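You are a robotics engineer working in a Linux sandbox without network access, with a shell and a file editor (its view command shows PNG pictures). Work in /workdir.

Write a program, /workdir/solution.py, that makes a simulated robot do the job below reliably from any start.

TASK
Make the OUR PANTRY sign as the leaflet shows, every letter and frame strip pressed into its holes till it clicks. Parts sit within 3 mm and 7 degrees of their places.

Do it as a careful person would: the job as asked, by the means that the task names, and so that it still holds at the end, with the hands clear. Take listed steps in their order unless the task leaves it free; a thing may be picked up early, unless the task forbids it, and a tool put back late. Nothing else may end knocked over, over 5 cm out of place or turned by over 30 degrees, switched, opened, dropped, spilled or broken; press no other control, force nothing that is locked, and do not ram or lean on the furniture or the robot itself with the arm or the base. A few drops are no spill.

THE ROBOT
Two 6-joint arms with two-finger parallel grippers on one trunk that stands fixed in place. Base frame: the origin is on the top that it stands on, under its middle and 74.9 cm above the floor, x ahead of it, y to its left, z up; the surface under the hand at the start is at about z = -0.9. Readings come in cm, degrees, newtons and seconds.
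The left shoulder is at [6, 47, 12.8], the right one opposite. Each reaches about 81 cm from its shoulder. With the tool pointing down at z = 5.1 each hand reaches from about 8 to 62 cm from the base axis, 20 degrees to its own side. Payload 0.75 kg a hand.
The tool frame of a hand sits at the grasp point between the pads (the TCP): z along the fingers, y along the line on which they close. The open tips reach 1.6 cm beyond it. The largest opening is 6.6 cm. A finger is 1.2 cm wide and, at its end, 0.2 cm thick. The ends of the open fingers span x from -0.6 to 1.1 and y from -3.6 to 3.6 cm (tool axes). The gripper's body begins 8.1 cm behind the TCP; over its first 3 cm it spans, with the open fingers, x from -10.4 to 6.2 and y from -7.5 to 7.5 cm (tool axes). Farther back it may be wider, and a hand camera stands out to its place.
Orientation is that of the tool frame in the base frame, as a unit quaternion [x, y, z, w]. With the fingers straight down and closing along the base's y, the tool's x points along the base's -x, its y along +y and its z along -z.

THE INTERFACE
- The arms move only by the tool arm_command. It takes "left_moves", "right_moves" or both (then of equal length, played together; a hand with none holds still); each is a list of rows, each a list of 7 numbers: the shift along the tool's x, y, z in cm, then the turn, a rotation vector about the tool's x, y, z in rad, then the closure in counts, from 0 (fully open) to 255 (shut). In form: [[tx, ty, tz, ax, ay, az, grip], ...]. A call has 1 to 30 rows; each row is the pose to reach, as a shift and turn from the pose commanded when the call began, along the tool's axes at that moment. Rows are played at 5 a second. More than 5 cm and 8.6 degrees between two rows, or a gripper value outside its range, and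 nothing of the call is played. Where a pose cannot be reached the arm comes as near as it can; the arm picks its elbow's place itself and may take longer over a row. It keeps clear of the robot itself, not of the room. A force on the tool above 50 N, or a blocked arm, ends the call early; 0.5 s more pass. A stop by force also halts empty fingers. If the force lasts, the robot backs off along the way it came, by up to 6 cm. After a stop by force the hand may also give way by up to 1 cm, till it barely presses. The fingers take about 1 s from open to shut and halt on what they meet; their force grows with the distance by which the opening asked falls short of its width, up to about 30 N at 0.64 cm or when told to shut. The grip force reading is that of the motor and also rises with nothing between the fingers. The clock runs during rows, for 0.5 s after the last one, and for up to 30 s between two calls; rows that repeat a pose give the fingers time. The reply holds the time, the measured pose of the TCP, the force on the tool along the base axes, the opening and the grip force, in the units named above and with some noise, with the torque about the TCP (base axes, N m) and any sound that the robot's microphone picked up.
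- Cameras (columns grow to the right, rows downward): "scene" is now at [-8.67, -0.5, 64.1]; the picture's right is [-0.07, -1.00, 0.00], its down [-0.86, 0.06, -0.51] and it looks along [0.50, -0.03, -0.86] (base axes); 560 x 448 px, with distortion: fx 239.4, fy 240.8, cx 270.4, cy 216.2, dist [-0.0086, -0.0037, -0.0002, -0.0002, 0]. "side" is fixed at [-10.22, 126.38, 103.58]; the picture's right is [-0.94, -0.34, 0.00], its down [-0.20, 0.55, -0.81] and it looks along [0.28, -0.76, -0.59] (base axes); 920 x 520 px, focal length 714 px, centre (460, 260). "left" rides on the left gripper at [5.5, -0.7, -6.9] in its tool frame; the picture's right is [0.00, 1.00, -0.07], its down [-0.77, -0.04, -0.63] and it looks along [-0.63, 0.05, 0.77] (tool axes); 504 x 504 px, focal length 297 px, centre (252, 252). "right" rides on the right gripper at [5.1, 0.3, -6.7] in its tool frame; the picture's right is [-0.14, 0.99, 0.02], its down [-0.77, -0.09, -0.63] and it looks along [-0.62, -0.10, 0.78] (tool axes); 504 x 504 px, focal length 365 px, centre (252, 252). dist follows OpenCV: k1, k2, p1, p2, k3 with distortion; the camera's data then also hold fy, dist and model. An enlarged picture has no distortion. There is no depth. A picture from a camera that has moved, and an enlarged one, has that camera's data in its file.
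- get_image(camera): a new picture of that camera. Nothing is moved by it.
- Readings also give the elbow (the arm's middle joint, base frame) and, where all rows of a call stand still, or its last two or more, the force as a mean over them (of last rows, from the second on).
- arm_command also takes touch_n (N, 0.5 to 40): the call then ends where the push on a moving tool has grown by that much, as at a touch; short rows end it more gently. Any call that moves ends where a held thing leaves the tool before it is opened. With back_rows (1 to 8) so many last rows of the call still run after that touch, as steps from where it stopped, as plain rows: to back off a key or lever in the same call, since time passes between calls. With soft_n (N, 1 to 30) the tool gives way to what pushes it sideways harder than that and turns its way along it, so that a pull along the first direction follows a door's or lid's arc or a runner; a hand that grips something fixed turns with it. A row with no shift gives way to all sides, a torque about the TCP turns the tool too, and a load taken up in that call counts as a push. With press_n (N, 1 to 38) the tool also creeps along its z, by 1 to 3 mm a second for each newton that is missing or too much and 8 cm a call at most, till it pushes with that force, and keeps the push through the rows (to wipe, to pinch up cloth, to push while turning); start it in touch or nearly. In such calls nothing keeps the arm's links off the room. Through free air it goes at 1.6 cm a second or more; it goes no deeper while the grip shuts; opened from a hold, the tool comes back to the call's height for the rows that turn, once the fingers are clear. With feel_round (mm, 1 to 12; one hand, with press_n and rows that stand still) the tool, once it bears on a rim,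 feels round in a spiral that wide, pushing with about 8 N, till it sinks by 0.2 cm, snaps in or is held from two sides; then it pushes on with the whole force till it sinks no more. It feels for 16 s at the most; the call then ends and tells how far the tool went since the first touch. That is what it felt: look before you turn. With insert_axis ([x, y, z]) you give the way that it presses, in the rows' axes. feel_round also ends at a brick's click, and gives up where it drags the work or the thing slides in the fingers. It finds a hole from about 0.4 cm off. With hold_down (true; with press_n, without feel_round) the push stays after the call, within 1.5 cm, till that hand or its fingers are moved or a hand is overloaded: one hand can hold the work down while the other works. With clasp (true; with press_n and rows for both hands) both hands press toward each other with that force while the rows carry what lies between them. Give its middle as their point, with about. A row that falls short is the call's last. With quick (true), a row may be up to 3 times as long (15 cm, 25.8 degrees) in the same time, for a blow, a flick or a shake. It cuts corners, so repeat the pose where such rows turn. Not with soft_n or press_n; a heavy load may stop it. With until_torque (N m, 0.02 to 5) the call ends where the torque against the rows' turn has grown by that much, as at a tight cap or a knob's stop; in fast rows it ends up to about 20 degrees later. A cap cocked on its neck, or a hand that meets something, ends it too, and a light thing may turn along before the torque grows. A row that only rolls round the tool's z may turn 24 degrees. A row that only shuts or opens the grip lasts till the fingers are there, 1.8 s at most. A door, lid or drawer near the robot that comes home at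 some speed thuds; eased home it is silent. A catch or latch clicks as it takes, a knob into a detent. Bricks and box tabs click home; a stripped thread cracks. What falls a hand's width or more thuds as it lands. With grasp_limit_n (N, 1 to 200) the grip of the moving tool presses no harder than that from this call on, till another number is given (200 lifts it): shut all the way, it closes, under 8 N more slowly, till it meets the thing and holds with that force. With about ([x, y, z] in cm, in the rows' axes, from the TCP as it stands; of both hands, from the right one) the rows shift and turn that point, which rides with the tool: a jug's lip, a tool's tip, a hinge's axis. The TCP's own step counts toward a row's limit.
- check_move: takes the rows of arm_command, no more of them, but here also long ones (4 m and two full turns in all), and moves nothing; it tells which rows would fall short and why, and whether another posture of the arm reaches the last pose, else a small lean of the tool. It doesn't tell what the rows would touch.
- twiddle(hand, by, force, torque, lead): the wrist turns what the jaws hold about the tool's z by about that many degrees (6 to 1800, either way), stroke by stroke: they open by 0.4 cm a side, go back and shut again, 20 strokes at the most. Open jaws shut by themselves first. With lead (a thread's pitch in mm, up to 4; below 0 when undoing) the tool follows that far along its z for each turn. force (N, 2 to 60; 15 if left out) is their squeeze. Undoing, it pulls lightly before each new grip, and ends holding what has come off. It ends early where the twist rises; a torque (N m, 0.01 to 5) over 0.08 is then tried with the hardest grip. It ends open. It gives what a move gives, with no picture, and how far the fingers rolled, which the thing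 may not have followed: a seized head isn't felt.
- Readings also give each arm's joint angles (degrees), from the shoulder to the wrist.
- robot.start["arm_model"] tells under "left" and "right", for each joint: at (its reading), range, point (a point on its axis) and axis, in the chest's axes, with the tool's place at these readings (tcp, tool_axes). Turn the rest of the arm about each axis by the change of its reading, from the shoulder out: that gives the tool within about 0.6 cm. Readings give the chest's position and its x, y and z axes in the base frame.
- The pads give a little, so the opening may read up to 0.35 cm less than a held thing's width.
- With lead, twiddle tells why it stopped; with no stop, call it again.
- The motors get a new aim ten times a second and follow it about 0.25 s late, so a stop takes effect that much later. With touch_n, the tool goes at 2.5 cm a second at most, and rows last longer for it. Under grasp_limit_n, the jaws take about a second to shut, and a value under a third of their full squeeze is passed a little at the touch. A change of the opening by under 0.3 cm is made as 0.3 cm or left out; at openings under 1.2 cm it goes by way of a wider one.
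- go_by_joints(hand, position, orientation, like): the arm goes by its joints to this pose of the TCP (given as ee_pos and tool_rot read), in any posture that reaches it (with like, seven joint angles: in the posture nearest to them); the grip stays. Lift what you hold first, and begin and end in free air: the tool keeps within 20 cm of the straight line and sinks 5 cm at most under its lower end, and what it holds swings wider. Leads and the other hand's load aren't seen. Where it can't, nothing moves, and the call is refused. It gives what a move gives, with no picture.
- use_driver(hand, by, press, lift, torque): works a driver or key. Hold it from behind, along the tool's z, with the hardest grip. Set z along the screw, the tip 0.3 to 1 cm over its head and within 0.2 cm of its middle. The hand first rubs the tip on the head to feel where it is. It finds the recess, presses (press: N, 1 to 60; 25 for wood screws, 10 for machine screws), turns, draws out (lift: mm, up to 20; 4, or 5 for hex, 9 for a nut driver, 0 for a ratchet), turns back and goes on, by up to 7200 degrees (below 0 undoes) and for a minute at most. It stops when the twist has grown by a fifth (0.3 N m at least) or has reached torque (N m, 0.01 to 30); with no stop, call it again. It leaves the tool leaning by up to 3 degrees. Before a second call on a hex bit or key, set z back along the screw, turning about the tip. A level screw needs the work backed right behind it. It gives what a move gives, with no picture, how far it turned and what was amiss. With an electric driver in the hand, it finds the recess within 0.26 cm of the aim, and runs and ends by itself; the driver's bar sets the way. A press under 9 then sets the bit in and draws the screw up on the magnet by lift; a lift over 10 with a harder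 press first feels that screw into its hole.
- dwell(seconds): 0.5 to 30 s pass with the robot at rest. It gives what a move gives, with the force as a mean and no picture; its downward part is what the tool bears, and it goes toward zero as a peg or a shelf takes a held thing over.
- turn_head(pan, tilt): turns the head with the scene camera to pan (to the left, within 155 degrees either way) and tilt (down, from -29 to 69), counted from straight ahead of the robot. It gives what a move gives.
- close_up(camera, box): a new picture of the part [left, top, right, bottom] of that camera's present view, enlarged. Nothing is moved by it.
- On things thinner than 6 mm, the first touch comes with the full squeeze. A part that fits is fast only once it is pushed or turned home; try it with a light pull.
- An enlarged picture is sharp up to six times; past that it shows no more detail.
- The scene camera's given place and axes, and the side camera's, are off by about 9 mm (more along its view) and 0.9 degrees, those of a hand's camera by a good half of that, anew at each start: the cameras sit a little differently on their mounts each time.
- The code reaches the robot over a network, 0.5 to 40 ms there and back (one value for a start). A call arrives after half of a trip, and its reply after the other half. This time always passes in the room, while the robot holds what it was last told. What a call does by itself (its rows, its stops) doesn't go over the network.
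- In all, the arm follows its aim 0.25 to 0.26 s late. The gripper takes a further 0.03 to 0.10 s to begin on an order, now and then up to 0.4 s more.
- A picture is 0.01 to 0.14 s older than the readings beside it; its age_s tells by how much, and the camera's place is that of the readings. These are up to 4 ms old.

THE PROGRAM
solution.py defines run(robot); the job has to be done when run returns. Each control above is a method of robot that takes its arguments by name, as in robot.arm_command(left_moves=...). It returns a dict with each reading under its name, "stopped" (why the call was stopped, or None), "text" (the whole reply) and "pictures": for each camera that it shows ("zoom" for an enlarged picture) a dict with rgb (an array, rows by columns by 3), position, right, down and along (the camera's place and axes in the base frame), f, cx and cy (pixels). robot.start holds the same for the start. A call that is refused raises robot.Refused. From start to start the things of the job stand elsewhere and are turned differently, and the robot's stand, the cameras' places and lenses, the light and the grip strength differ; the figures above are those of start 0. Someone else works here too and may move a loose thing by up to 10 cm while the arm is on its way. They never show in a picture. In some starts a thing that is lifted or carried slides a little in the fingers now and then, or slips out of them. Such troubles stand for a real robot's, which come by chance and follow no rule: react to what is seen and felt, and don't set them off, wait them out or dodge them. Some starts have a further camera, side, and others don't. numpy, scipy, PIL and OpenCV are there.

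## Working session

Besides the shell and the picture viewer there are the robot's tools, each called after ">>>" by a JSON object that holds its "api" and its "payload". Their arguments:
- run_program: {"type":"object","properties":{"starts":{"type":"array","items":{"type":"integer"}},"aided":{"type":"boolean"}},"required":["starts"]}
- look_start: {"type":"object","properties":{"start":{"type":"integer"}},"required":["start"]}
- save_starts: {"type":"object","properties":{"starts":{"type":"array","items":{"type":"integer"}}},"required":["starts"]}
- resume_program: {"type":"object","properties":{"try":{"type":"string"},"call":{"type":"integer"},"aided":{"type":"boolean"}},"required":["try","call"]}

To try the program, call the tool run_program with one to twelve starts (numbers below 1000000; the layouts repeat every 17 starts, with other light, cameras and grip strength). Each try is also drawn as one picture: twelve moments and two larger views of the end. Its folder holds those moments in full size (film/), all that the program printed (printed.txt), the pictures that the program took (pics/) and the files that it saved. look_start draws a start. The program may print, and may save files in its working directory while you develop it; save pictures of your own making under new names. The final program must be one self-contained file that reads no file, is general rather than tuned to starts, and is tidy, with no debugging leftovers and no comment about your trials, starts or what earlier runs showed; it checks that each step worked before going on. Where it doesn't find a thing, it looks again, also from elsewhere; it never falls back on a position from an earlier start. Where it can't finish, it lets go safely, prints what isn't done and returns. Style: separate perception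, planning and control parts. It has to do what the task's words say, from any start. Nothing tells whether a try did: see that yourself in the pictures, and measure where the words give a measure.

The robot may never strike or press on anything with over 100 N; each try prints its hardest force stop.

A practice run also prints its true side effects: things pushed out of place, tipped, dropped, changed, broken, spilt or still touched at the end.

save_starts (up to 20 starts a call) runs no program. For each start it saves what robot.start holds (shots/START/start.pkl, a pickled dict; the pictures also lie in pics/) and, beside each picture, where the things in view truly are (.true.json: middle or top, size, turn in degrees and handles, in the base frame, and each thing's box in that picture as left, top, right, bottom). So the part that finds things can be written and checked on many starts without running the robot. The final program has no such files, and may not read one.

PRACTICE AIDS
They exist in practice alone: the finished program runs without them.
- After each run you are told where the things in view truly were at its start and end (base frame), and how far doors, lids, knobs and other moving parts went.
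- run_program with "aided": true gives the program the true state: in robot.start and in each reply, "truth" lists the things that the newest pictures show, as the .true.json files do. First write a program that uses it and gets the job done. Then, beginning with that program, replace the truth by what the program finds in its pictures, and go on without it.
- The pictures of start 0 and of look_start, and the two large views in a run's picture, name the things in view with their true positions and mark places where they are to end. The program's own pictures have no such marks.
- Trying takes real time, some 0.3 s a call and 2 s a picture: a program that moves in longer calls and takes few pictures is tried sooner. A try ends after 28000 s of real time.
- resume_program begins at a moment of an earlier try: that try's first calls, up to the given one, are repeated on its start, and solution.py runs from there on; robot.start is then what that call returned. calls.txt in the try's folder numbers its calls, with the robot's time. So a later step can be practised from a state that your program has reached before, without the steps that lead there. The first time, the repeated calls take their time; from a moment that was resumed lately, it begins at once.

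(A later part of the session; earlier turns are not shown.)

```bash
cd /workdir; cat runs/007*/log.txt | cut -d' ' -f2- | tr -s ' '
```

```text
[27.4 1.07 0.7 ] -84.18654928481506 32.83422197758729 26
1513 candidates
left [ -54.37 37.56 53.76 -21.03 76.5 -163.22] [-0.13 -0.04 0.27 0.15 -0.18 -0.13] 25
left [ -79.47 31.5 73.09 7.18 53.71 -147.53] [ 0.06 0.74 -0.05 -0.16 -0.11 0.04] 21
left [ -81.83 42.31 39.75 16.68 103.79 -128.34] [ 0.02 0.25 -0.37 -0.17 0.02 0.03] 17
left [-77.48 -22.53 137.38 24.77 46.62 -19.5 ] [ 0.07 -0.48 -0.07 -0.01 0.28 0.19] 17
left [-50.8 -14.57 137.95 -25.91 38.32 21.19] [-0.04 0.69 0.37 0.3 0.28 -0.39] 15
left [-58.84 15. 88.92 -1.9 79.43 49.97] [ 0.16 -0.3 0.1 -0.06 0.07 0.08] 21
left [-42.3 -7.13 126.6 9.89 52.72 64.5 ] [ 0.09 0.23 0.12 0.09 -0.04 0.38] 20
left [-39.69 39.77 50.69 -17.32 100.39 74.61] [-0.03 -0.47 0.32 0.09 -0.07 -0.12] 21
left [-33.75 13.42 103.44 -22.79 60.63 110.45] [-0.12 0.06 -0.26 0.15 0.44 -0.46] 17
left [-73.74 27.26 74.56 19.38 60.17 162.18] [-0.2 0.22 -0.48 0.11 -0.18 0.1 ] 23
left [-66.92 46.57 41.24 16.76 98.56 167.49] [ 0.15 -0.2 0.35 -0.06 -0.24 0.02] 17
1589 candidates
right [ 68.68 44.13 38.42 -15.07 87.24 -167.92] [ 0.12 -0.09 0.01 -0.09 -0.11 -0.09] 18
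right [ 75.83 21.25 93.63 -24.65 46.67 -161.91] [ 0.21 0.54 0.09 -0.23 0.17 0.51] 16
right [ 38.42 45.46 44.08 21.24 102.39 -89.04] [ 0.05 -0.17 0.71 -0.12 -0.48 -0.56] 18
right [ 41.63 3.89 117.85 23.79 41.64 -87.22] [ 0.01 -0.2 0.12 -0.18 -0.17 0.22] 12
right [ 58.91 21.93 85.76 -0.27 79.73 -37.12] [-0.2 0.45 -0.4 0.28 0.08 -0.27] 26
right [ 63.1 -17.64 138.11 -17.47 40.94 -5.42] [-0.19 -0.24 0.16 -0.11 -0.16 0.03] 10
right [ 66.4 -2.91 109.81 15.3 53.88 8.92] [ 0.08 0.34 -0.21 0.13 0.09 0.13] 17
right [ 80.92 7.84 99.14 -21.79 65.77 69.31] [-0.1 -0.27 0.24 0.2 -0.38 -0.31] 19
right [ 83. 46.39 38.58 -21.19 95.94 108.1 ] [ 0. 0.19 -0.78 0.2 0.48 -0.29] 19
right [ 59.93 48.47 38.55 24.09 90.03 126.48] [-0.12 -0.11 0.05 -0.08 -0.03 -0.05] 23
right [ 78.14 31.92 74.01 -1.09 47.8 145.8 ] [-0.03 0.23 0.09 0.22 -0.27 0.11] 20
CAL [26.57 0.93 0.64] -84.37001515301014 33.29944835453489 0.8397114411696042
[ 0.37 -0.32 0.29 -0.33 2.22 0.33] [ 0.1 -0.32 0.21 -0.1 ] [ 0.36 -0.06 0.01 0. 0. -0. ]
[[ 0. 1.37 0.43 0.43 0.3 0. ]
[-0.08 -0.63 -0.52 -0.23 -0.3 -0.27]
[ 0. -0.33 -0.02 -0.01 0. 0. ]
[ 0.02 0.13 -0.01 0.05 0.08 0.05]]
d [ 0. 1.09 0.82 -0. -1.91 0. ]
ilc 3 [-0.03 -0.04 0.03] [-0.04 -0.11 0.12 -0.04 -0.25 -0.09] [-1. -0.8 1.4]
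ilc 3 [-0.06 0.01 -0.06] [ 0.05 0.13 -0.07 -0.31 0.17 0.12] [-0.2 -0.4 2. ]
ilc 3 [-0. -0.06 0. ] [-0.12 0.05 -0.08 0.21 -0.05 -0.29] [ 1. -1. 1.4]
ilc 3 [-0.03 0.04 -0.1 ] [ 0.06 0.12 0.01 -0.21 0.06 0.11] [-0.4 0.4 1.6]
ilc 6 [ 0.08 -0.06 0.14] [ 0.06 -0.14 -0.08 -0.01 -0.05 -0.1 ] [ 0.1 -1.2 2.1]
ilc 6 [-0. 0.03 0.01] [-0.13 -0.03 0.03 0.36 0.04 -0.28] [ 0.3 -1.3 2.5]
ilc 6 [ 0.01 -0.05 0.05] [-0.11 0.05 -0.19 0.26 0.16 -0.19] [ 0.8 -0.2 2.9]
ilc 6 [-0.05 0.02 -0.05] [-0.17 0.02 0.09 0.3 -0.03 -0.39] [ 0.3 -0.4 2.9]
ilc 12 [-0.03 -0. -0.01] [-0.11 -0. 0.04 0.17 -0.03 -0.22] [-0.1 -0.5 2.2]
ilc 12 [-0.06 0.17 -0.25] [ 0.07 0.03 0.49 -0.11 -0.36 0.3 ] [-1.3 3.2 0.4]
ilc 12 [ 0.11 -0.12 0.14] [ 0.04 -0.02 -0.27 0.06 0.04 0.03] [ 1. -0.6 3.5]
press 0.6 [-0. -0.03 0.67] [ 0.03 -0.11 0.03 -0.14 -0.07 0.29] [ 0.28 -0.57 2.24] [0.21, 0.01, 0.04] J [ -0. -44.03 -26.6 0.05 -0.75 0. ]
press 0.3 [-0.01 -0.02 0.32] [ 0.03 -0. -0.04 -0.16 0.03 0.29] [-0.15 0.64 2.12] [0.14, -0.01, -0.01] J [ -0. -44.02 -26.41 0.04 -0.71 -0. ]
press 0 [ 0.04 -0.1 0.07] [ 0.06 0.02 -0.19 -0.16 0.02 0.3 ] [-0.07 -0.12 2.03] [0.15, 0.04, 0.01] J [ -0. -44.11 -26.37 0.04 -0.75 0. ]
press -0.3 [ 0.05 -0.1 0.01] [ 0.06 -0.22 -0.32 -0.16 0.38 0.3 ] [ 0.18 0.38 11.16] [0.24, 0.1, 0.0] J [ -0. -44.11 -26.35 0.04 -0.76 -0. ]
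press -0.6 [ 0.05 -0.1 0.01] [ 0.05 -0.6 -0.36 -0.1 0.67 0.29] [-1.53 2.72 16.34] [0.34, 0.17, -0.04] J [ -0. -44.11 -26.38 0.06 -0.8 0. ]
press -1 [ 0.04 -0.1 0.01] [ 0.07 -1.11 -0.38 -0.18 0.99 0.31] [-2.55 6.03 21.76] [0.33, 0.26, -0.04] J [ -0. -44.11 -26.43 0.04 -0.88 0. ]
press -1.5 [ 0.04 -0.09 0. ] [ 0.09 -1.84 -0.26 -0.26 1.23 0.4 ] [-4.32 9.55 31.07] [0.43, 0.4, -0.06] J [ -0. -44.11 -26.52 0.02 -1.01 0. ]
press -2 [ 0.05 -0.09 0. ] [ 0.12 -2.43 -0.37 -0.31 1.79 0.53] [-6.35 14.22 40.97] [0.54, 0.54, -0.12] J [ -0. -44.11 -26.55 0. -1.06 0. ]
[ 0.22 -0.17 -0.02 0.56 0.8 -1.62] [ 0.07 -0.19 0.04 0.01] [ 0.34 -0.11 -0.1 0.01 0. 0. ]
[[ 0. 1.42 0.48 0.35 0.37 0. ]
[-0.11 -0.56 -0.26 -0.14 -0.08 -0.17]
[ 0. -0.19 0. 0. -0. 0. ]
[-0.06 0.12 -0.09 0.08 -0.08 -0.12]]
d [ 0. 1.03 0.83 0. -1.87 0. ]
ilc 3 [ 0.07 -0.05 -0.06] [-0.05 0. 0.13 -0.14 -0.17 0.06] [0.3 0.9 2. ]
ilc 3 [ 0. -0.01 -0.01] [ 0.12 0.13 -0.21 -0.31 0.31 0.07] [1. 0.8 1.1]
ilc 3 [-0.11 0.01 -0.17] [ 0.02 0.26 -0.08 0.28 0.12 -0.11] [-0.4 -1.4 0.7]
ilc 3 [ 0.02 -0.02 0.05] [ 0.02 -0.08 0.03 -0.13 0.02 0.09] [0.1 0.9 2.2]
ilc 6 [ 0.04 -0.1 0.08] [-0.03 -0.28 0.31 -0.19 -0.16 0.19] [-0.3 0.4 1.7]
ilc 6 [ 0.01 -0.05 -0.1 ] [-0.07 0.19 -0.1 0.09 0.22 0.1 ] [-0.4 -1.5 1.6]
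ilc 6 [-0.01 0.01 -0.01] [ 0. -0.01 0.02 0.05 -0.05 -0.29] [-0.1 -1.2 1.8]
ilc 6 [0.01 0.04 0.02] [-0.07 0.08 -0.17 0.21 0.14 -0.13] [0.4 0.1 2.8]
ilc 12 [0.03 0.04 0.04] [-0.01 -0.03 -0.03 -0.01 -0.08 -0.01] [0.7 1.2 2.3]
ilc 12 [0.01 0.04 0.05] [ 0.1 0.05 -0.21 -0.25 0.21 0.2 ] [1. 0.4 2.6]
ilc 12 [ 0.02 -0.04 -0.02] [-0.1 -0.04 0.11 0.15 -0.08 -0.13] [ 0.2 -0.3 2. ]
press 0.6 [-0.06 0.01 0.58] [-0.08 0.06 -0.05 0.37 0.1 -0.12] [0.43 0.89 2.07] [-0.18, 0.02, 0.07] J [ 0. -45.09 -26.44 -0.05 -0.14 0. ]
press 0.3 [-0.07 -0.03 0.17] [-0.08 0.13 0.07 0.36 -0.01 -0.12] [0.14 0.34 1.73] [-0.15, 0.03, -0.01] J [ 0. -45.04 -26.25 -0.05 -0.11 -0. ]
press 0 [-0.04 0.01 0.07] [-0.09 -0.06 -0.05 0.37 0.15 -0.12] [-0.73 -1.27 5.21] [-0.17, 0.03, 0.02] J [ 0. -45.09 -26.26 -0.05 -0.16 0. ]
press -0.3 [-0.02 0.06 0.06] [-0.08 -0.33 -0.22 0.35 0.42 -0.12] [-1.46 -2.92 10.42] [-0.25, 0.06, 0.02] J [ 0. -45.15 -26.32 -0.06 -0.22 -0. ]
press -0.6 [-0.02 0.06 0.06] [-0.08 -0.61 -0.39 0.35 0.87 -0.12] [-2.82 -5.94 15.87] [-0.28, 0.1, 0.01] J [ 0. -45.15 -26.32 -0.06 -0.22 -0. ]
press -1 [-0.01 0.08 0.06] [-0.09 -1.01 -0.58 0.36 1.38 -0.12] [-3.84 -9.34 25.77] [-0.32, 0.11, 0.01] J [ 0. -45.17 -26.34 -0.05 -0.25 0. ]
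press -1.5 [-0. 0.07 0.07] [-0.11 -1.57 -0.74 0.39 2.01 -0.09] [ -5.56 -13.02 32.92] [-0.42, 0.13, 0.03] J [ 0. -45.17 -26.37 -0.04 -0.28 0. ]
```

```bash
cd /workdir && ls -la . src dev runs | head -100
```

```text
.:
total 84
drwxr-xr-x  9 agent agent  4096 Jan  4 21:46 .
drwxr-xr-x 22 root  root   4096 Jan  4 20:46 ..
drwxr-xr-x  2 agent agent  4096 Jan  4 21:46 __pycache__
drwxr-xr-x  2 agent agent  4096 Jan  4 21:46 dev
drwxr-xr-x  2 agent agent  4096 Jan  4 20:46 pics
drwxr-xr-x  9 agent agent  4096 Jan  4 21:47 runs
drwxr-xr-x 22 agent agent  4096 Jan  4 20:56 shots
-rw-r--r--  1 agent agent 42826 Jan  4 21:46 solution.py
drwxr-xr-x  2 agent agent  4096 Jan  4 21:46 src
drwxr-xr-x  3 agent agent  4096 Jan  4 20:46 start0

dev:
total 18920
drwxr-xr-x 2 agent agent     4096 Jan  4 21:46 .
drwxr-xr-x 9 agent agent     4096 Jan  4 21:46 ..
-rw-r--r-- 1 agent agent   146006 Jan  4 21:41 a.jpg
-rw-r--r-- 1 agent agent   938858 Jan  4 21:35 a.png
-rw-r--r-- 1 agent agent   245973 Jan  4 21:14 b.jpg
-rw-r--r-- 1 agent agent     1384 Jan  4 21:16 base0.py
-rwxr-xr-x 1 agent agent      209 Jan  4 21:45 build.sh
-rw-r--r-- 1 agent agent     1821 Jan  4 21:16 e1.py
-rw-r--r-- 1 agent agent     1227 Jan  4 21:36 e2.py
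-rw-r--r-- 1 agent agent     4189 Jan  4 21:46 e3.py
-rw-r--r-- 1 agent agent      544 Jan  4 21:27 holes0.npy
-rw-r--r-- 1 agent agent      544 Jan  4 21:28 holes1.npy
-rw-r--r-- 1 agent agent      986 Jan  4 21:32 kin0.py
-rw-r--r-- 1 agent agent     3956 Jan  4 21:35 letters.pkl
-rw-r--r-- 1 agent agent      688 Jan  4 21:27 m1.py
-rw-r--r-- 1 agent agent     4350 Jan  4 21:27 m2.py
-rw-r--r-- 1 agent agent     2117 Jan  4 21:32 m3.py
-rw-r--r-- 1 agent agent     1342 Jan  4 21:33 m4.py
-rw-r--r-- 1 agent agent     3674 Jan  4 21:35 m5.py
-rw-r--r-- 1 agent agent     1641 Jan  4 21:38 m6.py
-rw-r--r-- 1 agent agent      669 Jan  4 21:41 m7.py
-rw-r--r-- 1 agent agent      727 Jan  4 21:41 m8.py
-rw-r--r-- 1 agent agent     3205 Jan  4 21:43 m9.py
-rw-r--r-- 1 agent agent      642 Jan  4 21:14 mont.py
-rw-r--r-- 1 agent agent 10785728 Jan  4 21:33 mosaic.npy
-rw-r--r-- 1 agent agent    66262 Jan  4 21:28 obs4.pkl
-rw-r--r-- 1 agent agent     1251 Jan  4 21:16 rec.py
-rw-r--r-- 1 agent agent  3482959 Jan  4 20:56 scenes0.png
-rw-r--r-- 1 agent agent  3542952 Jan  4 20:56 scenes1.png
-rw-r--r-- 1 agent agent    37386 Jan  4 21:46 sol.py
-rw-r--r-- 1 agent agent     1246 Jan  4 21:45 t1.py
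-rw-r--r-- 1 agent agent     1068 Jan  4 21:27 util.py

runs:
total 36
drwxr-xr-x 9 agent agent 4096 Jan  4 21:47 .
drwxr-xr-x 9 agent agent 4096 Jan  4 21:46 ..
drwxr-xr-x 4 agent agent 4096 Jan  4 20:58 002_start9
drwxr-xr-x 4 agent agent 4096 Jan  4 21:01 003_start9
drwxr-xr-x 4 agent agent 4096 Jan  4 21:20 004_start9
drwxr-xr-x 4 agent agent 4096 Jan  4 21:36 005_start14
drwxr-xr-x 4 agent agent 4096 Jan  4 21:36 005_start5
drwxr-xr-x 4 agent agent 4096 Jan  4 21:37 006_start5
drwxr-xr-x 4 agent agent 4096 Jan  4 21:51 007_start8

src:
total 52
drwxr-xr-x 2 agent agent  4096 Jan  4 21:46 .
drwxr-xr-x 9 agent agent  4096 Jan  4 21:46 ..
-rw-r--r-- 1 agent agent  3438 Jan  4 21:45 00_geometry.py
-rw-r--r-- 1 agent agent  2727 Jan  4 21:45 10_kitdata.py
-rw-r--r-- 1 agent agent  6478 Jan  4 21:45 11_kit.py
-rw-r--r-- 1 agent agent  6269 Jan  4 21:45 20_robot.py
-rw-r--r-- 1 agent agent 10918 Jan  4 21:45 30_views.py
-rw-r--r-- 1 agent agent  7556 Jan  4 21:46 50_control.py
```

```bash
cd /workdir && cat src/00_geometry.py src/11_kit.py && head -c 1500 src/10_kitdata.py && tail -n 15 src/10_kitdata.py
```

```text
"""Builds the OUR PANTRY sign with two arms.

Parts of the file: geometry, the kit, the robot's model, perception, planning, control, the job.
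Lengths are in cm, forces in N and angles in rad; a pose is a 4 x 4 matrix in the base frame.
"""
import itertools
from dataclasses import dataclass

import cv2
import numpy as np
from scipy.optimize import least_squares
from scipy.spatial import cKDTree
from scipy.spatial.transform import Rotation

# ======================================================================================
# Geometry
# ======================================================================================

DEG = np.pi / 180
UP = np.array([0.0, 0.0, 1.0])
DOWN = np.diag([-1.0, 1.0, -1.0])  # fingers straight down, camera looking ahead
norm = np.linalg.norm
inv = np.linalg.inv


def rot_x(angle):
    c, s = np.cos(angle), np.sin(angle)
    return np.array([[1, 0, 0], [0, c, -s], [0, s, c]])


def rot_y(angle):
    c, s = np.cos(angle), np.sin(angle)
    return np.array([[c, 0, s], [0, 1, 0], [-s, 0, c]])


def rot_z(angle):
    c, s = np.cos(angle), np.sin(angle)
    return np.array([[c, -s, 0], [s, c, 0], [0, 0, 1]])


def make_pose(rotation=None, position=(0, 0, 0)):
    pose = np.eye(4)
    pose[:3, 3] = position
    if rotation is not None:
        pose[:3, :3] = rotation
    return pose


def shifted(pose, shift):
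    return make_pose(pose[:3, :3], pose[:3, 3] + shift)


def from_vector(vector):
    """Pose from a shift and a rotation vector."""
    return make_pose(cv2.Rodrigues(np.array(vector[3:6], float))[0], vector[:3])


def to_vector(pose):
    return np.r_[pose[:3, 3], Rotation.from_matrix(pose[:3, :3]).as_rotvec()]


def nudged(pose, vector):
    """The pose shifted, and turned about its own origin, along the base axes."""
    step = from_vector(vector)
    return make_pose(step[:3, :3] @ pose[:3, :3], pose[:3, 3] + step[:3, 3])


def difference(pose, reference):
    """The vector that nudges the reference onto the pose."""
    return to_vector(make_pose(pose[:3, :3] @ reference[:3, :3].T, pose[:3, 3] - reference[:3, 3]))


def transform(pose, points):
    return np.asarray(points, float) @ pose[:3, :3].T + pose[:3, 3]


def at_height(points, z):
    points = np.asarray(points, float)
    return np.concatenate([points[..., :2], np.full(points.shape[:-1] + (1,), z)], axis=-1)


def unit(vectors):
    return vectors / np.maximum(norm(vectors, axis=-1, keepdims=True), 1e-12)


def grid(*axes):
    return np.stack(np.meshgrid(*axes, indexing='ij'), axis=-1).reshape(-1, len(axes))


def yaw_of(pose):
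    return np.arctan2(pose[1, 0], pose[0, 0])


def angle_between(a, b):
    return np.arccos(np.clip(unit(a) @ unit(b), -1, 1))


def distance_to_segment(points, a, b):
    along = np.clip((points - a) @ (b - a) / max((b - a) @ (b - a), 1e-9), 0, 1)
    return norm(points - a - along[..., None] * (b - a), axis=-1)


def sample(image, pixels):
    """Interpolated values of an image at an array of (column, row) places."""
    flat = np.clip(pixels, -1e4, 1e4).astype(np.float32).reshape(-1, 2)
    rows = np.pad(flat, ((0, -len(flat) % 256 + 256), (0, 0))).reshape(-1, 256, 2)
    values = cv2.remap(image, rows, None, cv2.INTER_LINEAR, borderMode=cv2.BORDER_REPLICATE)
    return values.reshape(-1, *image.shape[2:])[:len(flat)].reshape(pixels.shape[:-1] + image.shape[2:])


class Setback(Exception):
    """A step did not work; the job may try it again."""


STRIP_SIZES = {'long strip': (33.6, 12.0), 'short strip': (16.66, 5.5)}  # length, peg to middle
STRIP_WIDTH, STRIP_HEIGHT, LETTER_HEIGHT, PEG_LENGTH = 1.6, 1.8, 1.4, 0.8
SIGN_SIZE = np.array([33.6, 20.0, 1.3])
HOLDER_HEIGHT = 1.4
LEAFLET_WIDTH, LEAFLET_LENGTH, LEAFLET_LEAN = 42.0, 29.7, 27 * DEG

# The leaflet's steps; each part with its place (x, y, turn in degrees) on the sign.
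LEAFLET_STEPS = [
    [('U', 0.02, 3.61, 0), ('R', 4.825, 3.615, 0), ('O', -4.79, 3.64, 0)],
    [('N', -2.34, -3.66, 0), ('P', -11.69, -3.73, 0), ('A', -7.01, -3.67, 0)],
    [('R', 7.075, -3.675, 0), ('T', 2.3, -3.67, 0), ('Y', 11.75, -3.62, 0)],
    [('long strip', 0, 9.2, 0), ('long strip', 0, -9.2, 0)],
    [('short strip', -16, 0, 90), ('short strip', 16, 0, 90)],
]


class Shape:
    """A flat part with two pegs. Its frame lies in its underside, with z up through its face."""

    FIELD_STEP, FIELD_BORDER = 0.025, 3.0

    def __init__(self, kind, scale):
        self.kind, self.is_letter = kind, kind in LETTER_OUTLINES
        if self.is_letter:
            loops, pegs, height = LETTER_OUTLINES[kind], LETTER_PEGS[kind], LETTER_HEIGHT
        else:
            length, peg = STRIP_SIZES[kind]
            loops = [np.array([(-1, -1), (1, -1), (1, 1), (-1, 1)]) * (length / 2, STRIP_WIDTH / 2)]
            pegs, height = [(-peg, 0), (peg, 0)], STRIP_HEIGHT
        self.scale, self.height, self.peg_length = scale, height * scale, PEG_LENGTH * scale
        self.loops = [self._oriented(np.array(loop) * scale, k == 0) for k, loop in enumerate(loops)]
        self.half_size = abs(self.loops[0]).max(axis=0)
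        self.middle = UP * self.height / 2
        self.pegs = at_height(np.array(pegs) * scale, 0)
        self.peg_tips = at_height(self.pegs, -self.peg_length)
        self.corners = np.vstack([at_height(self.loops[0], z) for z in (0, self.height)] + [self.peg_tips])
        reversible = kind in 'ON' or not self.is_letter
        self.symmetries = [make_pose(rot_z(k * np.pi)) for k in range(1 + reversible)]
        self._make_field()
        self._make_edges()

    @staticmethod
    def _oriented(loop, outer):
        """The loop run so that the material lies to its left."""
        return loop if (cv2.contourArea(np.float32(loop), True) > 0) == outer else loop[::-1]

    def _make_field(self):
        self._field_origin = -self.half_size - self.FIELD_BORDER
        columns, rows = np.ceil(-2 * self._field_origin / self.FIELD_STEP).astype(int)
        inside = np.zeros((rows, columns), np.uint8)
        loops = [np.int32(np.round((loop - self._field_origin) / self.FIELD_STEP)) for loop in self.loops]
        cv2.fillPoly(inside, loops, 1)
        self._field = self.FIELD_STEP * (cv2.distanceTransform(1 - inside, cv2.DIST_L2, 5)
                                         - cv2.distanceTransform(inside, cv2.DIST_L2, 5))

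    def _make_edges(self):
        """Points on the edges, each with its tangent and the normals of the two faces that meet there."""
        edges = []
        for loop in self.loops:
            starts = at_height(loop, 0)
            ends = np.roll(starts, -1, axis=0)
            tangents = unit(ends - starts)
            normals = np.cross(tangents, UP)
            for k, (start, end, tangent, normal) in enumerate(zip(starts, ends, tangents, normals)):
                count = int(np.clip(round(norm(end - start) / 0.22), 2, 44))
                for share in (np.arange(count) + 0.6) / (count + 0.2):
                    point = start + share * (end - start)
                    edges += [(point + UP * self.height, tangent, UP, normal), (point, tangent, -UP, normal)]
                convex = np.cross(tangents[k - 1], tangent)[2] > 0
                if convex and tangents[k - 1] @ tangent < 0.6:
                    for share in np.linspace(0.2, 0.8, 3 if self.is_letter else 6):
                        edges.append((start + UP * self.height * share, UP, normals[k - 1], normal))
        self.edge_points, self.edge_tangents, *self.edge_faces = np.swapaxes(edges, 0, 1)

    def outline_distance(self, points):
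        """Signed distance from the outline, in the part's plane; negative inside."""
        return sample(self._field, (points[..., :2] - self._field_origin) / self.FIELD_STEP)

    def distance(self, points):
        return np.maximum(self.outline_distance(points), abs(points[..., 2] - self.height / 2) - self.height / 2)

    def hides(self, points, eye, margin):
        """Whether the part, grown by the margin, stands between each point and the eye."""
        ray = eye - points
        ray[abs(ray) < 1e-9] = 1e-9
        reach = np.r_[self.half_size, self.height / 2] + margin
        near, far = (self.middle - reach - points) / ray, (self.middle + reach - points) / ray
        enter = np.maximum(np.minimum(near, far).max(axis=1), 0)
        leave = np.minimum(np.maximum(near, far).min(axis=1), 1)
        hidden = leave > enter
        if self.is_letter and hidden.any():
            shares = np.linspace(enter[hidden], leave[hidden], 14, axis=1)
            way = points[hidden, None] + shares[..., None] * ray[hidden, None]
            hidden[hidden] = self.outline_distance(way).min(axis=1) < margin
        return hidden

    def tipped_poses(self):
        """The two poses in which the part rests on a bare surface at z = 0."""
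        if not self.is_letter:
            return [make_pose(rot_x(side * 90 * DEG), (0, side * self.height / 2, self.half_size[1]))
                    for side in (1, -1)]
        axis = unit(self.pegs[1] - self.pegs[0])
        across = (at_height(self.loops[0], 0) - self.pegs[0]) @ np.cross(axis, UP)
        pivot = self.peg_tips[0]
        return [from_vector(np.r_[at_height(pivot, 0), axis * np.arctan(self.peg_length / reach)])
                @ make_pose(position=-pivot) for reach in (across.max(), across.min())]


@dataclass(eq=False)
class Part:
    shape: Shape
    pose: np.ndarray
    score: float = 0.0

    @property
    def middle(self):
        return transform(self.pose, self.shape.middle)


def slot_pose(slot, scale):
    _, x, y, turn = slot
    return make_pose(rot_z(turn * DEG), (x * scale, y * scale, 0))


def slot_holes(slot):
    kind = slot[0]
    pegs = LETTER_PEGS.get(kind) or [(side * STRIP_SIZES[kind][1], 0) for side in (-1, 1)]
    return transform(slot_pose(slot, 1.0), at_height(pegs, 0))


SLOTS = [slot for step in LEAFLET_STEPS for slot in step]
SIGN_HOLES = np.vstack([slot_holes(slot) for slot in SLOTS])


# ======================================================================================
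# The kit, at its nominal size. Its true size is measured at every start.
# ======================================================================================

LETTER_OUTLINES = {
    'O': [[(2.09, 0), (1.99, -0.82), (1.71, -1.47), (1.28, -1.98), (0.67, -2.28), (0.02, -2.36),
           (-0.72, -2.27), (-1.33, -1.94), (-1.66, -1.55), (-1.97, -0.9), (-2.09, -0.04), (-2.01, 0.79),
           (-1.73, 1.46), (-1.35, 1.95), (-0.7, 2.26), (-0.03, 2.35), (0.71, 2.26), (1.31, 1.94),
           (1.7, 1.49), (2, 0.79)],
          [(1.01, 0.07), (0.89, -0.77), (0.52, -1.27), (-0.02, -1.41), (-0.51, -1.29), (-0.86, -0.8),
           (-1.01, -0.06), (-0.9, 0.76), (-0.52, 1.26), (-0.06, 1.39), (0.53, 1.26), (0.89, 0.76)]],
    'U': [[(-2.04, 2.34), (-0.85, 2.33), (-0.84, -0.56), (-0.71, -1.08), (-0.38, -1.31), (0.27, -1.35),
           (0.67, -1.08), (0.84, -0.63), (0.84, 2.33), (2.04, 2.34), (2.04, -0.8), (1.83, -1.45),
           (1.45, -1.89), (0.84, -2.22), (0.03, -2.34), (-0.74, -2.26), (-1.42, -2.02), (-1.84, -1.48),
           (-2.04, -0.86)]],
    'R': [[(-2.05, 2.19), (0.5, 2.2), (1.18, 2), (1.62, 1.56), (1.8, 0.79), (1.56, 0.04), (0.96, -0.43),
           (2.05, -2.18), (0.8, -2.2), (-0.15, -0.62), (-0.93, -0.62), (-0.93, -2.18), (-2.04, -2.18)],
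          [(-0.93, 1.31), (0.24, 1.3), (0.6, 1.1), (0.64, 0.61), (0.3, 0.3), (-0.93, 0.3)]],
    'P': [[(-1.92, 2.25), (0.52, 2.26), (1.31, 2.05           (-0.97, -2.29), (-2.04, -2.31)],
          [(0.01, 0.99), (0.39, -0.25), (-0.36, -0.25)]],
    'N': [[(-1.93, 2.21), (-0.7, 2.2), (0.87, -0.55), (0.87, 2.2), (1.93, 2.21), (1.93, -2.21),
           (0.66, -2.21), (-0.87, 0.5), (-0.88, -2.2), (-1.93, -2.22)]],
    'T': [[(-2, 2.31), (2.01, 2.32), (1.96, 1.36), (0.59, 1.36), (0.59, -2.32), (-0.59, -2.31),
           (-0.59, 1.36), (-1.96, 1.36)]],
    'Y': [[(-2.04, 2.27), (-0.9, 2.26), (-0.01, 0.64), (0.9, 2.26), (2.04, 2.26), (0.55, -0.4),
           (0.55, -2.26), (-0.55, -2.23), (-0.55, -0.42)]],
}
LETTER_PEGS = {
    'O': [(-1.1, 1.6), (1.1, -1.61)], 'U': [(-1.16, -1.68), (1.64, 1.92)],
    'R': [(-1.66, 1.82), (1.34, -1.78)], 'P': [(-1.52, -1.83), (1.1, 1.67)],
    'A': [(-1.49, -1.89), (0.32, 1.91)], 'N': [(-1.55, 1.8), (1.56, -1.8)],
    'T': [(-1.59, 1.91), (0.21, -1.89)], 'Y': [(-1.39, 1.85), (0.16, -1.84)],
}
```

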